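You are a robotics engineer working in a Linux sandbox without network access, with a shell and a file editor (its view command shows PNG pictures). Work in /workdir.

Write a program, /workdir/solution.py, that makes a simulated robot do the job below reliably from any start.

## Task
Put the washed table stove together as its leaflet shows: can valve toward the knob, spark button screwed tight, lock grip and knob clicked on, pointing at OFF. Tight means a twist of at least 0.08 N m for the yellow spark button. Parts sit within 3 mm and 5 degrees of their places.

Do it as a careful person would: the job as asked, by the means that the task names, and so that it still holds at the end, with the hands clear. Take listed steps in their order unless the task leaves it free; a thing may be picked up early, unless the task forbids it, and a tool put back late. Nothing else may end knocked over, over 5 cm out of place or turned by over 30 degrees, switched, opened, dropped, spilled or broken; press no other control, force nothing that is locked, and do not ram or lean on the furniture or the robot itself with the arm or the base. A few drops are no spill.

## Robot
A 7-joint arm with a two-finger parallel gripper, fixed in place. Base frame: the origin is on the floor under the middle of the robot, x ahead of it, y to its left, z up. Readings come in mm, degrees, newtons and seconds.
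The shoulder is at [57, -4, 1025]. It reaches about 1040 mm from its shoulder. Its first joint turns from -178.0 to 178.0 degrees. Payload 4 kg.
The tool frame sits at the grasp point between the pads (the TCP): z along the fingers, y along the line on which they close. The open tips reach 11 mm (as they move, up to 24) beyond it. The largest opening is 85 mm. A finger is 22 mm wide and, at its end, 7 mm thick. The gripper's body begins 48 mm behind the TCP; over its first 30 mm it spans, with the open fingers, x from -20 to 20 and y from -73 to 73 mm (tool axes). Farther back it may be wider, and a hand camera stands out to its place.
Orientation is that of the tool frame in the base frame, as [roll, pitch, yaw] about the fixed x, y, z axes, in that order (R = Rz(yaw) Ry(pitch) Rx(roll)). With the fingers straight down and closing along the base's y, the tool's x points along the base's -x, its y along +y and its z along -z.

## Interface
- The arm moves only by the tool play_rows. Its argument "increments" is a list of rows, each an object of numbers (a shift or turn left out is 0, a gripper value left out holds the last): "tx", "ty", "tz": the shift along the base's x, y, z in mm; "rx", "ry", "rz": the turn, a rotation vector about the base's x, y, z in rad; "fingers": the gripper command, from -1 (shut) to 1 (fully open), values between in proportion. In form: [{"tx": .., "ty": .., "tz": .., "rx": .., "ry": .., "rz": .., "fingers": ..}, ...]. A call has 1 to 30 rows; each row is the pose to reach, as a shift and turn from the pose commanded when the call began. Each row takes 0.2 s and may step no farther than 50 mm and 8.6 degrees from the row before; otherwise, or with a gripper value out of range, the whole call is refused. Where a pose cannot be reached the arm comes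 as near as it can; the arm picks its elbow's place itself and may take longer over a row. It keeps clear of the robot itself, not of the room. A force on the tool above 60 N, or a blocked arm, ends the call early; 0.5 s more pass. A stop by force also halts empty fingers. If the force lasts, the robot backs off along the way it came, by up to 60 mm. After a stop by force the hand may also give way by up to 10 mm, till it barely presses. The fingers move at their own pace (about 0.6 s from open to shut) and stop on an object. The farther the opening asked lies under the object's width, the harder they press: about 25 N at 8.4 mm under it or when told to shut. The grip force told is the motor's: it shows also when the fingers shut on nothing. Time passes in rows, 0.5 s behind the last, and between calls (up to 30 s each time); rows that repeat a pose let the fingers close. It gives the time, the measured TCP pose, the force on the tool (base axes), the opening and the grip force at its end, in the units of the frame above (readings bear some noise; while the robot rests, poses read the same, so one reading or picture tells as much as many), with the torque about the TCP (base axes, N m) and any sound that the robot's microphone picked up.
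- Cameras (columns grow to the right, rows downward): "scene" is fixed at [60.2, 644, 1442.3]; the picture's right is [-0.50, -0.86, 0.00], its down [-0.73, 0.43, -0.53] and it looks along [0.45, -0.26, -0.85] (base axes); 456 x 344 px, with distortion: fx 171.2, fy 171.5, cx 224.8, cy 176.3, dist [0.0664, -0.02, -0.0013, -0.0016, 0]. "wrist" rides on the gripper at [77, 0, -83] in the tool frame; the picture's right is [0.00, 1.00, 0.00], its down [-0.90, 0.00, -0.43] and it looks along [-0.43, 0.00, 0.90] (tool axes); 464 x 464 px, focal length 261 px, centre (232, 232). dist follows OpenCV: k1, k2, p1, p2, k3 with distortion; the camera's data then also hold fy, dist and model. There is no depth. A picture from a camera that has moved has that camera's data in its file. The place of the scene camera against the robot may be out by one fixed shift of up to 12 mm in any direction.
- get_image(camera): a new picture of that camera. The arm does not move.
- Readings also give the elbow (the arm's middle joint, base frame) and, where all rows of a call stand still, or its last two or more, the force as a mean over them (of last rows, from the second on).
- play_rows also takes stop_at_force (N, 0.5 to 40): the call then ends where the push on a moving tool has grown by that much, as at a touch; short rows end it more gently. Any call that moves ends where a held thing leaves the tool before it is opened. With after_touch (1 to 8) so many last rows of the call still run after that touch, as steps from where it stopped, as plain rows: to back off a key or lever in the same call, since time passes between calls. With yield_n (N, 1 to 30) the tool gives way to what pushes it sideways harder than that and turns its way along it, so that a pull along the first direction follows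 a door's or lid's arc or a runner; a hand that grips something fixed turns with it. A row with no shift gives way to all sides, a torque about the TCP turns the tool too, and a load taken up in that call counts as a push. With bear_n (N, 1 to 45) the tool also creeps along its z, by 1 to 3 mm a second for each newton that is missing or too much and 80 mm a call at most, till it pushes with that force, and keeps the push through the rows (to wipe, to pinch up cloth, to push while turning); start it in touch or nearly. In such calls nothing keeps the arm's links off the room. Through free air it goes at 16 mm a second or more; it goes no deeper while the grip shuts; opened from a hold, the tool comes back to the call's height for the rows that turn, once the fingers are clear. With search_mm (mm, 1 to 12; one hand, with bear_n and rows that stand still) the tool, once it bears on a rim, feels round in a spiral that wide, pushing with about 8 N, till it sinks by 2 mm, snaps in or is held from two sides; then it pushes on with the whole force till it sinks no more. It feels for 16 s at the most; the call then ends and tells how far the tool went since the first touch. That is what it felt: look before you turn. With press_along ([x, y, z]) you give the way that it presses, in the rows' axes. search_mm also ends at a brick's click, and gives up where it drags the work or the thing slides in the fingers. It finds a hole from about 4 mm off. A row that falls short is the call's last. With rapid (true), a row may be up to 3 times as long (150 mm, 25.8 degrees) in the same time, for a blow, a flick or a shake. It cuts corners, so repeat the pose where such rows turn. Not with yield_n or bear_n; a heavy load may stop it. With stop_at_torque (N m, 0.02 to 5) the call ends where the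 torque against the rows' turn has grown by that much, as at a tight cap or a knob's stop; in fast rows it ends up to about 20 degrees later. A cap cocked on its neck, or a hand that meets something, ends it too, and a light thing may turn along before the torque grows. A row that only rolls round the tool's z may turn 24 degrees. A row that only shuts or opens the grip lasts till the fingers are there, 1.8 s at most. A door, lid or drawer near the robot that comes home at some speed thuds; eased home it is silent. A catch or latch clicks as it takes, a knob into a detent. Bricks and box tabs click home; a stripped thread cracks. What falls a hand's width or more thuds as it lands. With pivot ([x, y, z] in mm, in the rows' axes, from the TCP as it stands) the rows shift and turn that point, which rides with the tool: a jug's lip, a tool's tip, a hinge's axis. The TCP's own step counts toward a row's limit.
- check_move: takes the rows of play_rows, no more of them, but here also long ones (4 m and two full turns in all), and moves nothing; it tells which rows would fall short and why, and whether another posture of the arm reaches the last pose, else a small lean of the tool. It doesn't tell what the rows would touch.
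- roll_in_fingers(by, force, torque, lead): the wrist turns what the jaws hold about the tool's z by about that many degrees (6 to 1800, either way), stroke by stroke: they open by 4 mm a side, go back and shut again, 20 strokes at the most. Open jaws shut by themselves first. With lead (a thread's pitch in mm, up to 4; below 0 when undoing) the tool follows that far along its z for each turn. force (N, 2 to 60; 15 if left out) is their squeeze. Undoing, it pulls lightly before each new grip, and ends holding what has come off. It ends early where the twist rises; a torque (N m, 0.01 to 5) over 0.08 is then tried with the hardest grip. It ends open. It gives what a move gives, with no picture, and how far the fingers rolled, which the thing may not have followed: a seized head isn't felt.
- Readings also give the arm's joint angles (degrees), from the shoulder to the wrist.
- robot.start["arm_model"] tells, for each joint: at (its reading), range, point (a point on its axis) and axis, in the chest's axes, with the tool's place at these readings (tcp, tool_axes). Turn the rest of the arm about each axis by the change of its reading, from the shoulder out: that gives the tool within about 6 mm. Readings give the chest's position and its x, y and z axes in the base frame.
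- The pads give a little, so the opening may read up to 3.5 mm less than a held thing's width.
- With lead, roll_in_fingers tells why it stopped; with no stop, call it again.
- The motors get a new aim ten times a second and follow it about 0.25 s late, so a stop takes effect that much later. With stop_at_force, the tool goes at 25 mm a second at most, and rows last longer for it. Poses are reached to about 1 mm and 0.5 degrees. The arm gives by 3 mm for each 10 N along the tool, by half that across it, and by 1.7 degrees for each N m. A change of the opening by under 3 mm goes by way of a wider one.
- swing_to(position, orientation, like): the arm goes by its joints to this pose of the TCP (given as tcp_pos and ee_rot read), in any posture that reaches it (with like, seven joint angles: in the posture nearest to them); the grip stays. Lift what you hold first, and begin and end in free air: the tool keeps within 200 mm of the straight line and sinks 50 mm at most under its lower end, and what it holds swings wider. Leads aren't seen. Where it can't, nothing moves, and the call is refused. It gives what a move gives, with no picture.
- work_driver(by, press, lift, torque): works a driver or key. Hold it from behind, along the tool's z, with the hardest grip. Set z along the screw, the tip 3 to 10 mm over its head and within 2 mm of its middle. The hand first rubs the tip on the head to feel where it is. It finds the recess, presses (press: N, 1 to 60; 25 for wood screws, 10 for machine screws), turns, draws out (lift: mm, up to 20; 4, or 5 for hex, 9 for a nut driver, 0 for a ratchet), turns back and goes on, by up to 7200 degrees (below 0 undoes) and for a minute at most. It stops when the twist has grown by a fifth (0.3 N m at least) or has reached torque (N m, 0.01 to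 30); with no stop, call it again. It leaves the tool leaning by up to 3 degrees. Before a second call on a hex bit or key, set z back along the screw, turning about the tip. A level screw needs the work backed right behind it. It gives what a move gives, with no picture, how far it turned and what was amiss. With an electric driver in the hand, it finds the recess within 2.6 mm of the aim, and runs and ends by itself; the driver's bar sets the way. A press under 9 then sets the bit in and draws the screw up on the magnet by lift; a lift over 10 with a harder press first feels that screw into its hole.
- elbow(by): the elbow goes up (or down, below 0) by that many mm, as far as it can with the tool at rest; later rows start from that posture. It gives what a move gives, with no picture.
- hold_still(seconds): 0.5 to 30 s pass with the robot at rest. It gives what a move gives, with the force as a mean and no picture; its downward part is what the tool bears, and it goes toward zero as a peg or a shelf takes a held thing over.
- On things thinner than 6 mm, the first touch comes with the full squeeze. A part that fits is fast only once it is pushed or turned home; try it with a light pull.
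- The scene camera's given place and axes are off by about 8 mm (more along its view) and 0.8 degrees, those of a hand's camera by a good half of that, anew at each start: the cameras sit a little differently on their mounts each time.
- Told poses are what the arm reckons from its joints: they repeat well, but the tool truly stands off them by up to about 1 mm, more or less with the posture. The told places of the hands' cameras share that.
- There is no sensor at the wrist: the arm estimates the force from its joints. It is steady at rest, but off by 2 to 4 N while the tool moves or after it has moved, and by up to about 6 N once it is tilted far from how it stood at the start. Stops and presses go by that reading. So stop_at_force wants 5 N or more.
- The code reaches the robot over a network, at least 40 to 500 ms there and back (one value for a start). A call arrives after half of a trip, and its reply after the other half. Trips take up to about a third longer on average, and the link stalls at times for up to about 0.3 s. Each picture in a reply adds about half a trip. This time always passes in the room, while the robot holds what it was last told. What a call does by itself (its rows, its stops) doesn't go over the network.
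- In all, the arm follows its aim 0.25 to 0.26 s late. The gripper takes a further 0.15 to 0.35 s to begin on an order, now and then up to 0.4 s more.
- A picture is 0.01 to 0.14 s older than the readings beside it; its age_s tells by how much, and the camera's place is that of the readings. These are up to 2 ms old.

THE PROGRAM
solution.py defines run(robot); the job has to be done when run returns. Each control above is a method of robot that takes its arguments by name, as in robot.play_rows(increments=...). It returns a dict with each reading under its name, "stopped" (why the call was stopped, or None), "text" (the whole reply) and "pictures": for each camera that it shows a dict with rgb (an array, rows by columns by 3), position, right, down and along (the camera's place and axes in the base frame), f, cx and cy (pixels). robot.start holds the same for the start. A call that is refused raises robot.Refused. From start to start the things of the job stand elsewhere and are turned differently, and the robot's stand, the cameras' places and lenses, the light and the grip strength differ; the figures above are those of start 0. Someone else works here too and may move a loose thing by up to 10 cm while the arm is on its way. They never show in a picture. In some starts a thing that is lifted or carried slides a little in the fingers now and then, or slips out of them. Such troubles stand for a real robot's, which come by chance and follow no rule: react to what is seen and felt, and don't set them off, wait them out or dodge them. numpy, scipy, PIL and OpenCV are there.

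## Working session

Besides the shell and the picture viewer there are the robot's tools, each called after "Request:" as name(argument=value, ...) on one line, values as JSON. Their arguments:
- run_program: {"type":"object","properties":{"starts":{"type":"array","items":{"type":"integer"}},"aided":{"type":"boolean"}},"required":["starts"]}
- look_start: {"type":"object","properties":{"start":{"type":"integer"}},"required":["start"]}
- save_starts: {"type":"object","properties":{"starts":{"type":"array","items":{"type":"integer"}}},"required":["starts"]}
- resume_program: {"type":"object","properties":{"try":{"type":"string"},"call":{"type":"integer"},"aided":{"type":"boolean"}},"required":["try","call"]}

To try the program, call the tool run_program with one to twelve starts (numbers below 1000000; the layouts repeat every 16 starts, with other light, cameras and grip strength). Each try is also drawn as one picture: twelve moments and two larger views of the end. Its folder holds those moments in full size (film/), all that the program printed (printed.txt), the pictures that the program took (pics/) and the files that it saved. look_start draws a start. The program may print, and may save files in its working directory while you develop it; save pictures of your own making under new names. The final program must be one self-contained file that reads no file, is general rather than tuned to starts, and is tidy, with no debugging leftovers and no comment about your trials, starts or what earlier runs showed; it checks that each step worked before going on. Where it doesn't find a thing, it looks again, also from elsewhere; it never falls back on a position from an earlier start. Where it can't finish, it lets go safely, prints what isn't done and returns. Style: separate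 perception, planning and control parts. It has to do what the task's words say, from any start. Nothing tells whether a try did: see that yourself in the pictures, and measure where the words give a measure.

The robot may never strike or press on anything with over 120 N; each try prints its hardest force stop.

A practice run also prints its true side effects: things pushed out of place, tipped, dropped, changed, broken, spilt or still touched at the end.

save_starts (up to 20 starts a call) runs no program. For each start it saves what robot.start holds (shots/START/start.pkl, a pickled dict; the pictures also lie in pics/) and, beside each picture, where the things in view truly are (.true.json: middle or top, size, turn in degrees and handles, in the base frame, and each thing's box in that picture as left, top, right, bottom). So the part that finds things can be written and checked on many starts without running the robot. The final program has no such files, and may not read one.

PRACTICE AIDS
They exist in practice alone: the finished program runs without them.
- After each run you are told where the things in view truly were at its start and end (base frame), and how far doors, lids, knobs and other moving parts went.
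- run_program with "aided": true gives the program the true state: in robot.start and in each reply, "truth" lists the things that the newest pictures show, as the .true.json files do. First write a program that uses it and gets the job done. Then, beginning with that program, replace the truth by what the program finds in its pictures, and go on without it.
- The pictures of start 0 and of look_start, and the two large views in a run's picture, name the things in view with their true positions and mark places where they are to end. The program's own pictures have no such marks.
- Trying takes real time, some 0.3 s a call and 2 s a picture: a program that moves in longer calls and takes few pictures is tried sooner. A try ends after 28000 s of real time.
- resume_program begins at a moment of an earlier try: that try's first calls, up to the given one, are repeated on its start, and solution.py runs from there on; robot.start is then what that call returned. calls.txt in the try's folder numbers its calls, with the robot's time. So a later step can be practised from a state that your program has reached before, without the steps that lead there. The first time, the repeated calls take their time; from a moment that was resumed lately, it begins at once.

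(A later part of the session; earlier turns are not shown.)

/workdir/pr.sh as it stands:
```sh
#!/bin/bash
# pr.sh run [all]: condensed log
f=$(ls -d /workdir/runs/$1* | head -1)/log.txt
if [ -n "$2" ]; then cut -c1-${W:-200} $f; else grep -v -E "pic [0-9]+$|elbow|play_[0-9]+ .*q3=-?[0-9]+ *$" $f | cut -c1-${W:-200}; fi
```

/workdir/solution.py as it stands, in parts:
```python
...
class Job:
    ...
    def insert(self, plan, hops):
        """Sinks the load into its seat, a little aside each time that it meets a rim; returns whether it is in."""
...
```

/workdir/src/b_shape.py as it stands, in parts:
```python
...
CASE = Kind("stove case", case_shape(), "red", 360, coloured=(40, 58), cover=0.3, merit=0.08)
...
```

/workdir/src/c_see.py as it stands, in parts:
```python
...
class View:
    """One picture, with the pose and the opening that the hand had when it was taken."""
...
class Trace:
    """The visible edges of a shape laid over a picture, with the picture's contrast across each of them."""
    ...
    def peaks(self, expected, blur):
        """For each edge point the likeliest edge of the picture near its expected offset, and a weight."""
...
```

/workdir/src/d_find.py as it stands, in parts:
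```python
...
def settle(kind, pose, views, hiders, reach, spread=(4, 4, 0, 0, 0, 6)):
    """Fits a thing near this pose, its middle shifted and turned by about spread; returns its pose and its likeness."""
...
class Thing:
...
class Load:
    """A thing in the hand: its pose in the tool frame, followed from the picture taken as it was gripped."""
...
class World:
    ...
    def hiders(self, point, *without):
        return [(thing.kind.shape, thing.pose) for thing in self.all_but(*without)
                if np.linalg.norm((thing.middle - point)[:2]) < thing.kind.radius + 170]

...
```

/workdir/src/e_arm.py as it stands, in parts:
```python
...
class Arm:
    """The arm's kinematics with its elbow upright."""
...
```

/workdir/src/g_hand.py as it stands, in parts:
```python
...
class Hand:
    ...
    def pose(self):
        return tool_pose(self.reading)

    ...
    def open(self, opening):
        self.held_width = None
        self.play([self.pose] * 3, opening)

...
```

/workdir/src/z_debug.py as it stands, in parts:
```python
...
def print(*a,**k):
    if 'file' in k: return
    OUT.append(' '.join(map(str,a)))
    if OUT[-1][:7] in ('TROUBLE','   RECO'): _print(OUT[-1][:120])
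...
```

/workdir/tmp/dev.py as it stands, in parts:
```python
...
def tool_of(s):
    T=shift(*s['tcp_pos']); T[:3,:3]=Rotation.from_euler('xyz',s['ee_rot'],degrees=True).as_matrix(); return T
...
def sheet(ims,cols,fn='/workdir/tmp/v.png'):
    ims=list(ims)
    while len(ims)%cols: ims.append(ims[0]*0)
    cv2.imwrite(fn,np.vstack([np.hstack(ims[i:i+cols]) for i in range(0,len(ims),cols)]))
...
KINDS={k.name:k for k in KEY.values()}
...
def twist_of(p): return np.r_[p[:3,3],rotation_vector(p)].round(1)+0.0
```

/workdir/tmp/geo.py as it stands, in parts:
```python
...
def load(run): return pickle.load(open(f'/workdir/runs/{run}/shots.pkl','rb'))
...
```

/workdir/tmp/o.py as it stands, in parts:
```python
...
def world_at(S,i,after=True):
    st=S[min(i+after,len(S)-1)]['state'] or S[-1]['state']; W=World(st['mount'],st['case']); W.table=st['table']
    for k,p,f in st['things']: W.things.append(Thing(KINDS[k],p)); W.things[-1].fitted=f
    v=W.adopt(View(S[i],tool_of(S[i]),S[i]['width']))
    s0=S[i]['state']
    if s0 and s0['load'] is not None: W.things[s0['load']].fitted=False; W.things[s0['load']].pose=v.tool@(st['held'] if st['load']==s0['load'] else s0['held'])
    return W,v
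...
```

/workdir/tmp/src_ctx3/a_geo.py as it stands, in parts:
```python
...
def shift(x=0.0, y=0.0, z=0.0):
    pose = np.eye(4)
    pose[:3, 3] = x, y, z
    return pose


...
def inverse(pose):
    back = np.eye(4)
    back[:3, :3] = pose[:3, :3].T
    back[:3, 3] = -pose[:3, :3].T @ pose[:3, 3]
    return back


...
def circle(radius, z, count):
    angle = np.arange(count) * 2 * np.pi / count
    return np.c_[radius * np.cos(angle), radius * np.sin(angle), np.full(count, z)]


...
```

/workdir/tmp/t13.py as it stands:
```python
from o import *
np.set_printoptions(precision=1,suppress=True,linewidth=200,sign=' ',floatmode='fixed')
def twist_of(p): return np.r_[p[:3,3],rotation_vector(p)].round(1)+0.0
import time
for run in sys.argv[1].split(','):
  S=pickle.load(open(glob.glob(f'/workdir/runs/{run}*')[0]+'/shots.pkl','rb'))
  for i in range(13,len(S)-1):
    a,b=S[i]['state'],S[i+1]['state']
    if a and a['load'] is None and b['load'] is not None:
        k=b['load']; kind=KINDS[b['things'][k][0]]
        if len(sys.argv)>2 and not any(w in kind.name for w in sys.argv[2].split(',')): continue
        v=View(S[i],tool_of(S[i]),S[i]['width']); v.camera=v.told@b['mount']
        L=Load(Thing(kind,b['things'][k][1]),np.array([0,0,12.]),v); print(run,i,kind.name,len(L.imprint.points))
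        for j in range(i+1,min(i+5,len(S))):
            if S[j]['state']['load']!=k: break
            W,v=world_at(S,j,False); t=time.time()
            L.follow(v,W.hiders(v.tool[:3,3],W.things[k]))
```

```bash
cd /workdir && W=190 ./pr.sh 017 all | awk '/^STEP 7/,/^STEP 8/' | head -60; OMP_NUM_THREADS=1 timeout 500 python tmp/t13.py 017,016_start4 support,lock 2>&1 | cut -c1-150
```

```text
STEP 7 calls 160
PLAN pot support 0.02 tilt 5 width 11.5 drop 0 
 #161 play_23 t=297 z=895.8 F=[1.5 0.8 0.9] w=29.1/0.1 q3=26  
 #162 swing t=299 z=896.1 F=[2.2 0.5 1.1] w=29.1/0.0 q3=-1  
 #163 pic 58
   refit pot support True [0.78, 1.0] [ 0.   0.7  0.   0.   0.  -0.8] err [ 1.1 -0.  -0.3] tilt 0
 #164 play_4 t=301 z=823.7 F=[-0.7 -0.3  1. ] w=29.1/0.0 q3=-1  
 #165 pic 59
   refit pot support True [0.78, 1.0] [ 0.1 -0.6  0.   0.   0.   0.6] err [ 1.7 -0.3 -0.3] tilt 0
 #166 play_2 t=302 z=818.4 F=[-0.3  0.7  0.9] w=29.1/0.0 q3=-1  
 #167 play_7 t=305 z=792.3 F=[-0.1  0.2  1.5] w=29.1/0.1 q3=-1  
 #168 play_3 t=307 z=792.4 F=[-0.2  0.5  1.7] w=12.0/23.9 q3=-1  
 #169 pic 60
   refit pot support True [0.65, 1.0] [ 0.1 -0.1 -0.   0.  -0.  -0.1] err [ 0.8  0.7 -0.3] tilt 0
   held off [-0.4  0.3  0.3  0.3 -0.4  0.3]
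 #170 play_8 t=310 z=863.5 F=[ 0.2  1.5 -1.9] w=12.0/23.7 q3=-2  
 #171 play_18 t=314 z=898.6 F=[ 0.4 -0.2  1.9] w=12.0/23.3 q3=-28  
 #172 swing t=316 z=899.0 F=[-0.1  0.1  0.4] w=12.0/24.1 q3=-2  
 #173 pic 61
   slid [ 0.1  0.  -2.4  0.  -1.5 -0. ] 0.76 0.76
   shown [510]
   refit stove case True [0.89, 1.0] [0. 0. 0. 0. 0. 0.] err [1.  0.6 2.6] tilt 0
   refit stove case True [0.89, 1.0] [-0.2 -0.1  0.   0.   0.   0.1] err [0.8 0.7 2.6] tilt 0
   refit drip pan True [0.85, 1.0] [ 0.   0.1 -0.  -0.  -0.  -0.1] err [ 1.3 -0.  -0.4] tilt 0
 #174 play_2 t=318 z=874.0 F=[-0.4  1.3  0.7] w=12.0/24.3 q3=-3  
 #175 pic 62
   slid [-0.  0. -0.  0. -0.  0.] 0.68 0.7
   shown [510, 430]
   refit stove case True [0.85, 1.0] [0. 0. 0. 0. 0. 0.] err [1.  0.6 2.6] tilt 0
   refit stove case True [0.88, 1.0] [-0.2 -0.   0.   0.   0.   0.1] err [0.8 0.8 2.6] tilt 0
   refit drip pan True [0.88, 1.0] [ 0.   0.1 -0.  -0.  -0.  -0.1] err [ 1.4  0.1 -0.4] tilt 0
 #176 play_2 t=320 z=868.2 F=[-0.1  1.2  1.8] w=12.0/23.6 q3=-3  
 #177 play_13 t=323 z=855.1 F=[-0.2  1.2  2.6] w=12.0/23.9 q3=-3 stopped in row 13: the force on the tool changed by as much  
 #178 pic 63
   slid [ 0.  0.  0.  0. -0.  0.] 0.52 0.53
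   HOP (0, 0) True [-0.5  0.   4.  -0.   0.4 -0.2] 4.2
 #179 play_5 t=326 z=866.7 F=[-0.9  0.6  0.6] w=12.0/23.8 q3=-4  
 #180 play_12 t=329 z=855.2 F=[-0.3  1.8  2.8] w=12.0/23.8 q3=-4 stopped in row 12: the force on the tool changed by as much  
 #181 pic 64
   slid [ 0.  0.  0. -0. -0.  0.] 0.54 0.54
   HOP (1.2, 0) True [ 1.3  0.   4.   0.3  0.2 -0.1] 4.1
 #182 play_5 t=331 z=867.2 F=[-1.8  0.9  1.7] w=12.0/24.1 q3=-4  
 #183 play_12 t=334 z=855.0 F=[0.1 1.7 3.4] w=12.0/23.8 q3=-4 stopped in row 12: the force on the tool changed by as much  
 #184 pic 65
   slid [-0. -0. -0.  0.  0. -0.] 0.55 0.54
   HOP (-1.2, 0) True [ 0.2 -0.2  3.8 -0.2  0.  -0.2] 3.8
 #185 play_5 t=336 z=867.0 F=[0.5 1.5 2.4] w=12.0/23.3 q3=-4  
 #186 play_12 t=338 z=867.4 F=[0.1 0.  3.3] w=12.0/23.8 q3=-4 stopped in row 5: the force on the tool changed by as much a 
 #187 pic 66
   slid [ 0. -0.  0.  0. -0. -0.] 0.61 0.65
   HOP (0, 1.1) True [-0.7 -1.1 16.2  0.5  0.1  0.4] 16.3
 #188 play_4 t=340 z=867.0 F=[1.  2.  1.6] w=12.0/23.8 q3=-4  
 #189 play_12 t=344 z=855.3 F=[1.2 0.5 2.8] w=12.0/23.7 q3=-4 stopped in row 12: the force on the tool changed by as much  
 #190 pic 67
   slid [ 0. -0.  0.  0. -0. -0.] 0.55 0.57
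   HOP (0, -1.1) True [ 0.3  1.8  4.1  0.4  0.2 -0.1] 4.2
 #191 play_6 t=346 z=892.5 F=[-0.5  0.5  1. ] w=12.0/23.7 q3=-5  
 #192 pic 68
 #193 play_13 t=350 z=1002.6 F=[-1.8  0.9 -0.1] w=12.0/23.5 q3=-7  
 #194 pic 69
017 46 pot support 65
   slid [ 0.0  0.0  0.0  0.0  0.0  0.0] 0.57 [-0.1  0.5  0.2 -0.1 -0.1  0.4] 0.70
   slid [ 0.1  0.0  0.0  0.0  0.1  0.0] 0.56 [-1.1  0.0 -2.6 -0.1 16.4  0.0] 0.64
   slid [ 0.0  0.0  0.0  0.0  0.0  0.0] 0.55 [ 6.7  0.5  4.9 -0.3 -0.3  0.4] 0.64
017 53 pot support 43
   slid [ 0.0  0.0  0.0  0.0  0.0  0.0] 0.61 [-1.2 -0.2  0.4 -0.1 -0.6 -0.3] 0.76
   slid [-0.1  0.0  0.0  0.0  0.0  0.0] 0.64 [-0.8 -0.3  0.5 -0.1 -0.6 -0.4] 0.72
   slid [ 0.0  0.0  0.0  0.0  0.0  0.0] 0.65 [-0.4 -0.2 -0.3 -0.1  0.0 -0.3] 0.68
017 60 pot support 56
   slid [ 0.0  0.0  0.0  0.0  0.0  0.0] 0.65 [-1.0 -0.1  0.4  0.0  0.0 -0.1] 0.73
   slid [ 0.0  0.0  0.0  0.0  0.0  0.0] 0.65 [-0.8 -0.1  0.2  0.1 -0.1 -0.1] 0.72
   slid [ 0.0  0.0  0.0  0.0  0.0  0.0] 0.49 [  5.1  -0.6   4.2   0.4 -13.9  -0.4] 0.68
   slid [ 0.0  0.0  0.0  0.0  0.0  0.0] 0.64 [-0.3 -0.2  0.1  0.2 -0.2 -0.1] 0.66
017 156 lock grip 67
   slid [ 0.0  0.0  0.0  0.0  0.0  0.0] 0.21 [ 1.3  0.1  0.0  0.0 -0.3  0.0] 0.49
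   slid [ 0.0  0.0  0.0  0.0  0.0  0.0] 0.48 [ 0.0  0.3  0.0  0.0  0.2  0.0] 0.51
   slid [ 0.0  0.0  0.0  0.0  0.0  0.0] 0.47 [-0.6  0.1  0.5  0.0 -1.7  0.0] 0.48
   slid [ 0.0  0.0  0.0  0.0  0.0  0.0] 0.37 [-0.1 -0.1 -0.2  0.0 -4.8  0.0] 0.46
016_start4 43 pot support 21
   slid [ 0.0  0.0  0.0  0.0  0.0  0.0] 0.56 [ 0.6  0.1  1.2  0.0  7.8  0.0] 0.61
   slid [ 0.0  0.0  0.0  0.0  0.0  0.0] 0.55 [ 6.9  0.0  4.2  0.0 -8.3  0.0] 0.65
   slid [ 0.0  0.0  0.0  0.0  0.0  0.0] 0.51 [  3.3  -0.1   2.0   0.0 -16.7  -0.1] 0.59
016_start4 50 pot support 59
   slid [ 0.1  0.0  0.0  0.0  0.0  0.0] 0.75 [ 0.0 -0.3  0.3  0.2  0.1 -0.2] 0.79
   slid [-0.1  0.0 -0.1  0.0  0.0  0.0] 0.79 [-0.4  0.2  0.0  0.0  0.0  0.1] 0.79
   slid [-0.1  0.0  0.0  0.0  0.0  0.0] 0.65 [-0.3 -0.1  0.1  0.0  0.0 -0.1] 0.65
016_start4 57 pot support 47
   slid [ 0.0  0.0  0.0  0.0  0.0  0.0] 0.62 [ 0.0  0.0  0.8  0.0 -0.4  0.1] 0.63
   slid [ 0.0  0.0  0.0  0.0  0.0  0.0] 0.59 [ 2.3  0.0 -1.2  0.0 -8.1  0.0] 0.61
   slid [ 0.0  0.0  0.0  0.0  0.0  0.0] 0.56 [ 2.3  0.1 -2.6  0.1  5.3  0.3] 0.60
016_start4 64 pot support 51
   slid [ 0.0  0.0  0.0  0.0  0.0  0.0] 0.77 [ 0.2  0.2 -0.5 -0.1  0.2  0.1] 0.77
   slid [ 0.0  0.0  0.0  0.0  0.0  0.0] 0.66 [ 0.3  0.4  0.4 -0.1  0.3  0.3] 0.69
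   slid [ 0.0  0.0  0.0  0.0  0.1  0.0] 0.70 [ 0.4  0.3 -0.3 -0.2 -0.4  0.2] 0.75
   slid [ 0.1  0.0  0.0  0.0  0.0  0.0] 0.73 [ 0.9  0.3 -0.5  0.2  0.4  0.2] 0.73
016_start4 117 lock grip 53
   slid [ 0.0  0.0  0.0  0.0  0.0  0.0] 0.26 [  9.3   0.4   6.0   0.0 -16.4   0.1] 0.47
   slid [ 0.0  0.0  0.0  0.0  0.0  0.0] 0.48 [  1.1   0.3   0.7  -0.1 -19.8   0.1] 0.51
   slid [ 0.0  0.0  0.0  0.0  0.0  0.0] 0.08 [-8.9 -0.1 -4.7  0.0 15.6  0.0] 0.39
```

```bash
cd /workdir && cat > tmp/r2.py <<'E'
import pickle,sys,cv2,numpy as np,glob
S=pickle.load(open(glob.glob(f'/workdir/runs/{sys.argv[1]}*')[0]+'/shots.pkl','rb'))
cx,cy,r=map(int,sys.argv[5].split(',')); size=int(sys.argv[4]); ims=[]
for i in map(int,sys.argv[2].split(',')):
    im=(255*(np.asarray(S[i]['rgb'])[:,:,::-1]/255.)**.6).astype(np.uint8)
    sc=size/(2*r); M=np.array([[sc,0,-(cx-r)*sc],[0,sc,-(cy-r)*sc]])
    im=cv2.warpAffine(im,M,(size,size),flags=cv2.INTER_CUBIC); cv2.putText(im,str(i),(5,16),0,.5,(0,255,255),1); ims.append(im)
c=int(sys.argv[3])
while len(ims)%c: ims.append(ims[0]*0)
cv2.imwrite('/workdir/tmp/v.png',np.vstack([np.hstack(ims[i:i+c]) for i in range(0,len(ims),c)]))
E
python tmp/r2.py 017 60,61,62,63,156,157,158,159 4 330 232,260,110
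```

```text
(no output)
```

View /workdir/tmp/v.png

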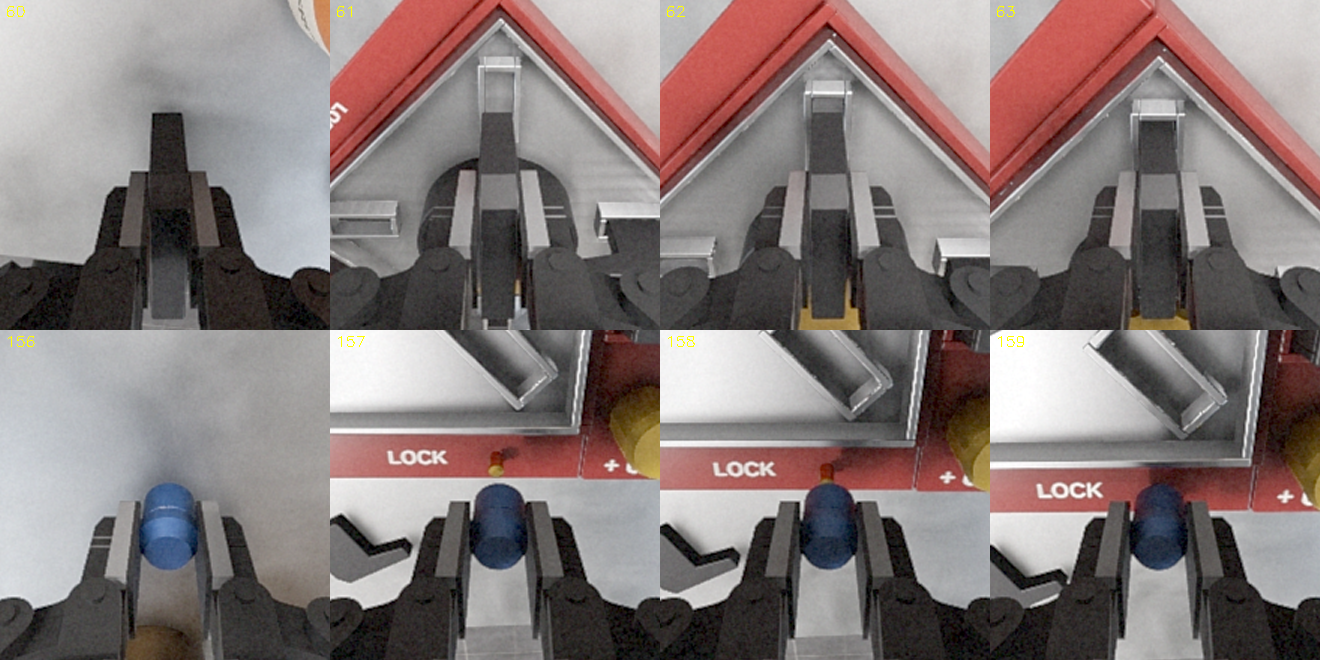

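```bash
cd /workdir && cat > tmp/t14.py <<'E'
from o import *
S=pickle.load(open(glob.glob(f'/workdir/runs/{sys.argv[1]}*')[0]+'/shots.pkl','rb')); ims=[]
cx,cy,r=map(float,sys.argv[3].split(',')); size=330
for i in map(int,sys.argv[2].split(',')):
    b=S[i+1]['state']; k=b['load']; kind=KINDS[b['things'][k][0]]
    v=View(S[i],tool_of(S[i]),S[i]['width']); v.camera=v.told@b['mount']
    L=Load(Thing(kind,b['things'][k][1]),np.array([0,0,12.]),v)
    for j in range(i,i+4):
        W,v=world_at(S,j,False); sc=size/(2*r); M=np.array([[sc,0,-(cx-r)*sc],[0,sc,-(cy-r)*sc]])
        im=cv2.warpAffine((255*(v.colour[:,:,::-1]/255)**.6).astype(np.uint8),M,(size,size),flags=cv2.INTER_CUBIC)
        t=Trace(v,v.camera,L.imprint,v.tool@L.held,W.hiders(v.tool[:3,3],W.things[k]),3.5); o,s=t.peaks(np.zeros(len(t.points)),.8)
        for q,a in zip(t.pixels,s*(abs(o)<t.slack)): cv2.circle(im,tuple(((M@[*q,1])*16).astype(int).tolist()),20,(0,255,0) if a>.4 else (0,0,255),-1,cv2.LINE_AA,4)
        ims.append(im)
sheet(ims,4)
E
cd tmp && OMP_NUM_THREADS=1 python t14.py 017 60,156 232,275,70
```

```text
(no output)
```

View /workdir/tmp/v.png

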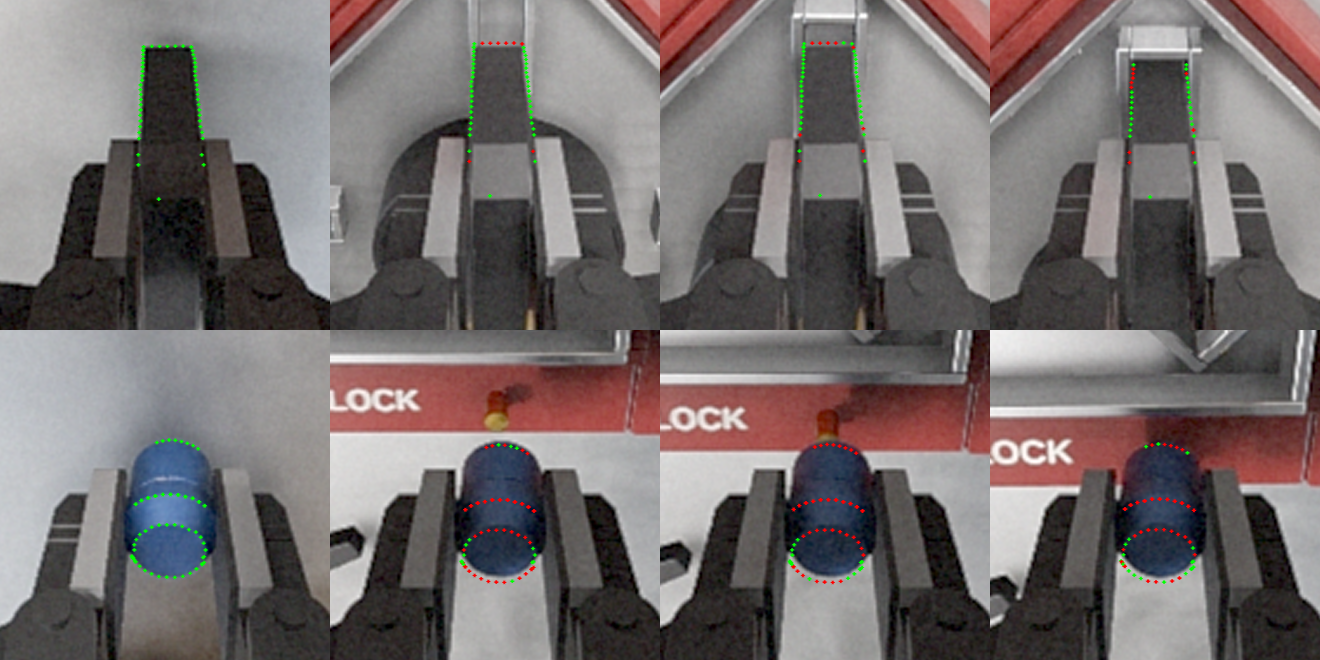

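```bash
cd /workdir/tmp && cat > t15.py <<'E'
from o import *
S=pickle.load(open(glob.glob(f'/workdir/runs/017*')[0]+'/shots.pkl','rb'))
st=pickle.load(open('/workdir/shots/2/start.pkl','rb')); A=Arm(st); print(twist_of(A.camera), list(st.keys()), list(S[5].keys()))
for i in list(range(1,14,3))+list(range(56,68))+list(range(154,166)):
    v=View(S[i],tool_of(S[i]),85); print(i,S[i]['tag'],S[i].get('age_s'),np.round(twist_of(inverse(v.tool)@v.told@inverse(A.camera)),1))
E
OMP_NUM_THREADS=1 python t15.py; cat ../runs/017_start2/pics/$(ls ../runs/017_start2/pics | grep json | sed -n 60p)
```

```text
[ 76.2   0.1 -82.9 -20.  -19.9  88.4] ['stopped', 'text', 't', 'tcp_pos', 'ee_rot', 'wrist_force', 'moment', 'width', 'finger_force', 'joint angles', 'elbow', 'chest position', 'chest axes', 'pictures', 'arm_model'] ['position', 'right', 'down', 'along', 'f', 'cx', 'cy', 'age_s', 'rgb', 'tag', 'truth', 'state', 'tcp_pos', 'ee_rot', 'width', 'joint angles']
1 #3  0.052 [ 0.9  0.3  0.2  0.1  0.  -0.1]
4 #9  0.02 [ 0.9 -0.4 -0.5  0.1 -0.1 -0.1]
7 #15  0.034 [ 1.3  0.  -0.2  0.1  0.  -0.1]
10 #21  0.036 [ 0.5  0.6 -0.3  0.1  0.   0. ]
13 #27 drip pan 0.027 [0.8 0.4 0.2 0.  0.  0. ]
56 #156 pot support 0.044 [ 0.  -0.3 -0.1  0.   0.   0. ]
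57 #160 pot support 0.043 [ 0.  -0.1  0.1  0.1 -0.1  0. ]
58 #163 pot support 0.042 [ 0.5  0.2  0.5  0.   0.  -0.1]
59 #165 pot support 0.048 [ 0.7  0.  -0.3  0.   0.  -0.1]
60 #169 pot support 0.045 [ 0.9  0.2 -0.2  0.1 -0.1  0. ]
61 #173 pot support 0.033 [-0.1  0.   0.1  0.1  0.   0. ]
62 #175 pot support 0.045 [ 0.1  0.  -0.2  0.  -0.1  0. ]
63 #178 pot support 0.039 [ 0.3  0.   0.   0.1 -0.1 -0.1]
64 #181 pot support 0.029 [ 0.2 -0.2 -0.1  0.   0.   0. ]
65 #184 pot support 0.04 [ 0.3 -0.5 -0.4  0.  -0.1 -0.1]
66 #187 pot support 0.034 [ 0.1 -0.6  0.1  0.  -0.1  0. ]
67 #190 pot support 0.052 [ 0.   0.   0.1  0.1 -0.1  0. ]
154 #444 lock grip 0.021 [0.5 0.2 0.  0.  0.  0. ]
155 #446 lock grip 0.047 [0.5 0.2 0.5 0.  0.  0. ]
156 #450 lock grip 0.041 [ 0.   0.1 -0.4  0.1  0.   0. ]
157 #454 lock grip 0.025 [ 1.2  0.2 -0.3  0.   0.   0. ]
158 #456 lock grip 0.041 [0.9 0.5 0.  0.  0.  0. ]
159 #459 lock grip 0.029 [0.7 0.2 0.1 0.  0.  0. ]
160 #462 lock grip 0.05 [ 0.7  0.1 -0.1  0.1 -0.1 -0.1]
161 #465 lock grip 0.047 [ 0.8  0.4 -0.1  0.1  0.   0. ]
162 #469 lock grip 0.04 [ 0.9  0.3 -0.2  0.1  0.   0. ]
163 #472 gas knob 0.035 [ 0.  -0.4  0.   0.1  0.  -0.1]
164 #474 gas knob 0.038 [ 0.2  0.   0.1  0.   0.  -0.1]
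165 #478 gas knob 0.021 [0.3 0.1 0.3 0.  0.  0. ]
{"position": [308.4, 608.4, 981.5], "right": [0.0565, 0.9984, 0.0001], "down": [0.8538, -0.0484, 0.5183], "along": [0.5174, -0.0293, -0.8553], "f": 261.0, "cx": 232.0, "cy": 232.0, "age_s": 0.043}
```

```bash
cd /workdir && grep -n "get_image" -B2 -A6 explib.py | head -50; python - <<'E'
import pickle,glob,numpy as np,sys
sys.path.insert(0,'/workdir/tmp')
from dev import *
for n in range(16):
    st=pickle.load(open(f'/workdir/shots/{n}/start.pkl','rb')); print(n,twist_of(Arm(st).camera),end=' | ')
print()
for run in ('004_start8','005_start0','007_start3'):
    S=pickle.load(open(f'/workdir/runs/{run}/shots.pkl','rb')); print(run,list(S[1].keys()))
    print(np.array([twist_of(inverse(tool_of(s))@View(s,tool_of(s),85).told)[:3] for s in S[1:12] if 'dist' not in s]).T)
E
grep -n "get_image" runs/00[2345]*/solution.py | head; head -c 1500 runs/002_start8/printed.txt
```

```text
36-        return L
37-    def shot(s,tag='',cam='wrist'):
38:        L=s.r.get_image(camera=cam)
39-        pic=dict(L['pictures'][cam]); pic['tag']=tag
40-        for k in ('tcp_pos','ee_rot','width','truth','joint angles'): pic[k]=L.get(k,s.last.get(k))
41-        s.shots.append(pic); return L
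42-    def save(s): pickle.dump(s.shots,open('shots.pkl','wb'))
43-def cam_pose(target,dist,heading,elev):
44-    "tool pose for the camera looking at target along heading, elev degrees below the horizon; camera upright when elev<90"
0 [ 76.5   0.2 -82.6 -20.  -20.   88.4] | 1 [ 77.   -0.4 -83.  -19.9 -20.   88.4] | 2 [ 76.2   0.1 -82.9 -20.  -19.9  88.4] | 3 [ 75.    0.4 -79.1 -20.  -20.   88.4] | 4 [ 76.4   0.  -82.7 -19.9 -19.9  88.3] | 5 [ 76.3   0.5 -82.4 -20.  -20.   88.4] | 6 [ 76.8  -0.7 -82.7 -20.  -20.1  88.2] | 7 [ 76.8  -0.6 -82.6 -20.1 -20.   88.4] | 8 [ 76.4   0.8 -82.7 -20.1 -19.9  88.3] | 9 [ 76.5  -0.8 -82.7 -20.  -20.   88.4] | 10 [ 76.3   0.5 -82.9 -19.9 -20.   88.5] | 11 [ 76.3  -0.4 -83.  -20.1 -19.9  88.4] | 12 [ 77.6   0.2 -82.7 -20.  -20.2  88.3] | 13 [ 76.3   0.1 -83.  -20.1 -19.9  88.5] | 14 [ 77.2  -0.5 -82.9 -19.9 -20.   88.3] | 15 [ 76.4  -0.5 -83.  -19.9 -20.1  88.4] | 
004_start8 ['position', 'right', 'down', 'along', 'f', 'cx', 'cy', 'age_s', 'rgb', 'tag', 'tcp_pos', 'ee_rot', 'width', 'truth', 'joint angles']
[[ 77.1  77.5  77.5  77.3  77.8  77.3  77.6  77.5  77.7  77.5  77.4]
 [ -0.1  -0.2  -0.1   0.1   0.3  -0.2  -0.4  -0.3  -0.2   0.1  -0.3]
 [-82.7 -82.4 -82.2 -82.7 -82.6 -82.6 -82.6 -82.7 -82.7 -82.7 -82.5]]
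005_start0 ['position', 'right', 'down', 'along', 'f', 'cx', 'cy', 'age_s', 'rgb', 'tag', 'tcp_pos', 'ee_rot', 'width', 'truth', 'joint angles']
[[ 77.3  76.5  76.9  76.9  76.7  76.7  76.7  76.9  76.4  76.6  76.3]
 [ -0.3   0.5   0.1  -0.5   0.3   0.    0.4   0.3   0.1  -0.8   0.2]
 [-83.1 -83.2 -82.9 -83.3 -82.7 -82.4 -82.6 -82.8 -82.9 -82.9 -82.6]]
007_start3 ['position', 'right', 'down', 'along', 'f', 'cx', 'cy', 'age_s', 'rgb', 'tag', 'truth', 'tcp_pos', 'ee_rot', 'width', 'joint angles']
[[ 75.6  75.8  75.5  75.1  75.2  75.2  75.6  75.   75.4  74.7]
 [ -0.3   0.4  -0.4  -1.   -1.1  -0.8   0.1   0.8  -0.6  -1. ]
 [-79.3 -78.7 -78.6 -78.8 -78.9 -79.1 -79.  -78.8 -78.7 -79.2]]
runs/002_start8/solution.py:38:        L=s.r.get_image(camera=cam)
runs/003_start8/solution.py:38:        L=s.r.get_image(camera=cam)
runs/004_start8/solution.py:38:        L=s.r.get_image(camera=cam)
runs/005_start0/solution.py:38:        L=s.r.get_image(camera=cam)
<class 'list'> [{'name': 'red stove case', 'centre': [323.0, 489.0, 777.0], 'size': [290.0, 210.0, 74.0], 'yaw': -43.0, 'tilt': 0, 'foot_top_z': [740.0, 814.0]}, {'name': 'steel drip pan', 'centre': [133.0, 693.0, 749.0], 'size': [172.0, 172.0, 18.0], 'yaw': -40.0, 'tilt': 0, 'foot_top_z': [740.0, 758.0]}, {'name'
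swing [ 250.  411. 1103.] [250.4, 411.3, 1103.7] [53.1, 5.4, -42.7, 143.2, -59.9, -58.7, 31.2] 8.4 None
swing [ 300.  464. 1132.] [299.9, 464.5, 1132.3] [65.3, 11.2, -3.0, 83.6, 10.7, 61.3, -24.1] 16.2 None
swing [  49.  562. 1082.] [48.8, 561.6, 1081.5] [77.8, 28.4, -41.1, 75.1, 43.1, 75.6, -75.0] 20.5 None
swing [ 450.  215. 1082.] [449.8, 214.9, 1081.9] [9.3, 2.9, -12.7, 102.6, -12.4, 51.8, 30.9] 27.5 None
taken dict_keys(['stopped', 'text', 'taken', 'truth', 'pictures'])
go [ 450.3  214.9 1091.9] [450.1, 214.8, 1092.1] [179.8, -25.5, 47.1] F [-0.5, 1.5, -2.1] w 85.2 29.4 None []
t: 29.4
tcp_pos: [450.1, 214.8, 1092.1]
ee_rot: [179.8, -25.5, 47.1]
wrist_force: [-0.5, 1.5, -2.1]
moment: [-0.12, -0.32, -0.15]
width: 85.2
finger_force: 0.1
joint angles: [9.3, 2.5, -12.6, 101.1, -12.2, 53.7, 30.5]
elbow: [77.9, -2.9, 1445.0]
joints allow a turn about the tool's z of: [200.0, -140.0]
chest position: [0.0, -0.0, 1024.9]
chest axes: [[1.0, 0.0, 0.0], [0.0, 1.0, 0.0], [0.0, 0.0, 1.0]] dict_keys(['stopped', 'text', 't', 'tcp_pos', 'ee_rot', 'wrist_force', 'moment', 'width', 'finger_force', 'joint angles', 'elbow', "joints allow a turn about the tool's z of", 'chest positi
```

```bash
cd /workdir/tmp && cat > t15.py <<'E'
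from o import *
S=pickle.load(open(glob.glob(f'/workdir/runs/017*')[0]+'/shots.pkl','rb'))
st=pickle.load(open('/workdir/shots/2/start.pkl','rb')); A=Arm(st)
ids=list(range(62,68))+list(range(74,86)); out=[]
W0,_=world_at(S,62); C=np.mean([inverse(tool_of(S[i]))@View(S[i],tool_of(S[i]),85).told for i in ids],axis=0)
for i in ids:
    W,v=world_at(S,i,False); row=[]
    for cam in (v.told, shift(*((v.tool@C)[:3,3]-v.told[:3,3]))@v.told):
        v.camera=cam@W.mount
        p,l=settle(CASE,W0.case.pose,[v],W.hiders(W.case.middle,W.case),3,(2,2,2,0,0,0)); row+=list(p[:3,3]-W0.case.pose[:3,3])
    out.append(row); print(i,np.array(row),l.edges)
print(np.std(out,axis=0))
E
OMP_NUM_THREADS=1 python t15.py
```

```text
62 [ 0.12  0.12 -0.11  0.07 -0.08 -0.26] 0.8457486044951391
63 [ 0.01 -0.06 -0.    0.09 -0.32  0.04] 0.8311992915484421
64 [-0.07  0.04  0.25 -0.09 -0.02  0.1 ] 0.8296100717435176
65 [-0.12 -0.09  0.31  0.09  0.25 -0.04] 0.8245811427507903
66 [-0.11 -0.29  0.17 -0.22  0.12  0.25] 0.848912283840148
67 [-0.02  0.01  0.19 -0.2  -0.23  0.25] 0.8353108765808854
74 [-0.19  0.04 -0.27 -0.08 -0.06 -0.05] 0.8081926667826539
75 [-0.13 -0.23 -0.08  0.15 -0.12 -0.02] 0.8600700499938664
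76 [-0.    0.06 -0.01  0.07 -0.    0.11] 0.8385980545911016
77 [ 0.07 -0.05 -0.05 -0.02  0.01 -0.29] 0.8356341314687514
78 [ 0.   -0.1  -0.18 -0.04 -0.22 -0.05] 0.8533309928115843
79 [-0.05 -0.19 -0.15 -0.18 -0.2  -0.18] 0.8174007889823786
80 [-0.22  0.05 -0.1  -0.16  0.07 -0.08] 0.8595491838030722
81 [-0.07  0.06  0.13  0.01 -0.01  0.21] 0.8789603680150448
82 [ 0.12 -0.14 -0.14  0.07 -0.17 -0.16] 0.8273572696426295
83 [-0.21 -0.15 -0.12 -0.09 -0.22 -0.01] 0.7895215651977492
84 [ 0.17 -0.01 -0.13 -0.21 -0.09 -0.01] 0.8218981467949508
85 [-0.11 -0.25 -0.04 -0.09  0.16 -0.11] 0.8659121996875115
[0.11 0.12 0.16 0.12 0.15 0.15]
```

```bash
cd /workdir/tmp && cat > t15.py <<'E'
from o import *
for run in ('017','016_start4','016_start3'):
    S=[s for s in pickle.load(open(glob.glob(f'/workdir/runs/{run}*')[0]+'/shots.pkl','rb')) if 'dist' not in s]
    T=np.array([tool_of(s) for s in S]); P=np.array([s['position'] for s in S]); d=P-T[:,:3,3]
    for name,A in (('tool only',T[:,:3,:3]),('tool+base',np.concatenate([T[:,:3,:3],np.tile(np.eye(3),(len(S),1,1))],axis=2))):
        A=A.reshape(-1,A.shape[-1]); x=np.linalg.solve(A.T@A+1e-6*np.eye(A.shape[1]),A.T@d.ravel()); r=(d.ravel()-A@x).reshape(-1,3)
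        print(run,name,x,r.std(axis=0),'step',np.diff(r,axis=0).std(axis=0)/1.414)
E
OMP_NUM_THREADS=1 python t15.py
```

```text
017 tool only [ 76.77   0.14 -82.86] [0.22 0.28 0.22] step [0.21 0.24 0.23]
017 tool+base [ 76.89  -0.02 -82.94   0.48  -0.13  -0.06] [0.2  0.24 0.22] step [0.2  0.23 0.23]
016_start4 tool only [ 76.97   0.28 -82.83] [0.24 0.3  0.24] step [0.2  0.25 0.25]
016_start4 tool+base [ 76.88  -0.   -83.02   0.63  -0.01  -0.12] [0.18 0.22 0.24] step [0.19 0.21 0.25]
016_start3 tool only [ 75.1   -0.12 -78.75] [0.35 0.25 0.45] step [0.35 0.21 0.44]
016_start3 tool+base [ 74.92   0.06 -79.01   0.11   0.67  -0.16] [0.28 0.18 0.45] step [0.29 0.18 0.44]
```

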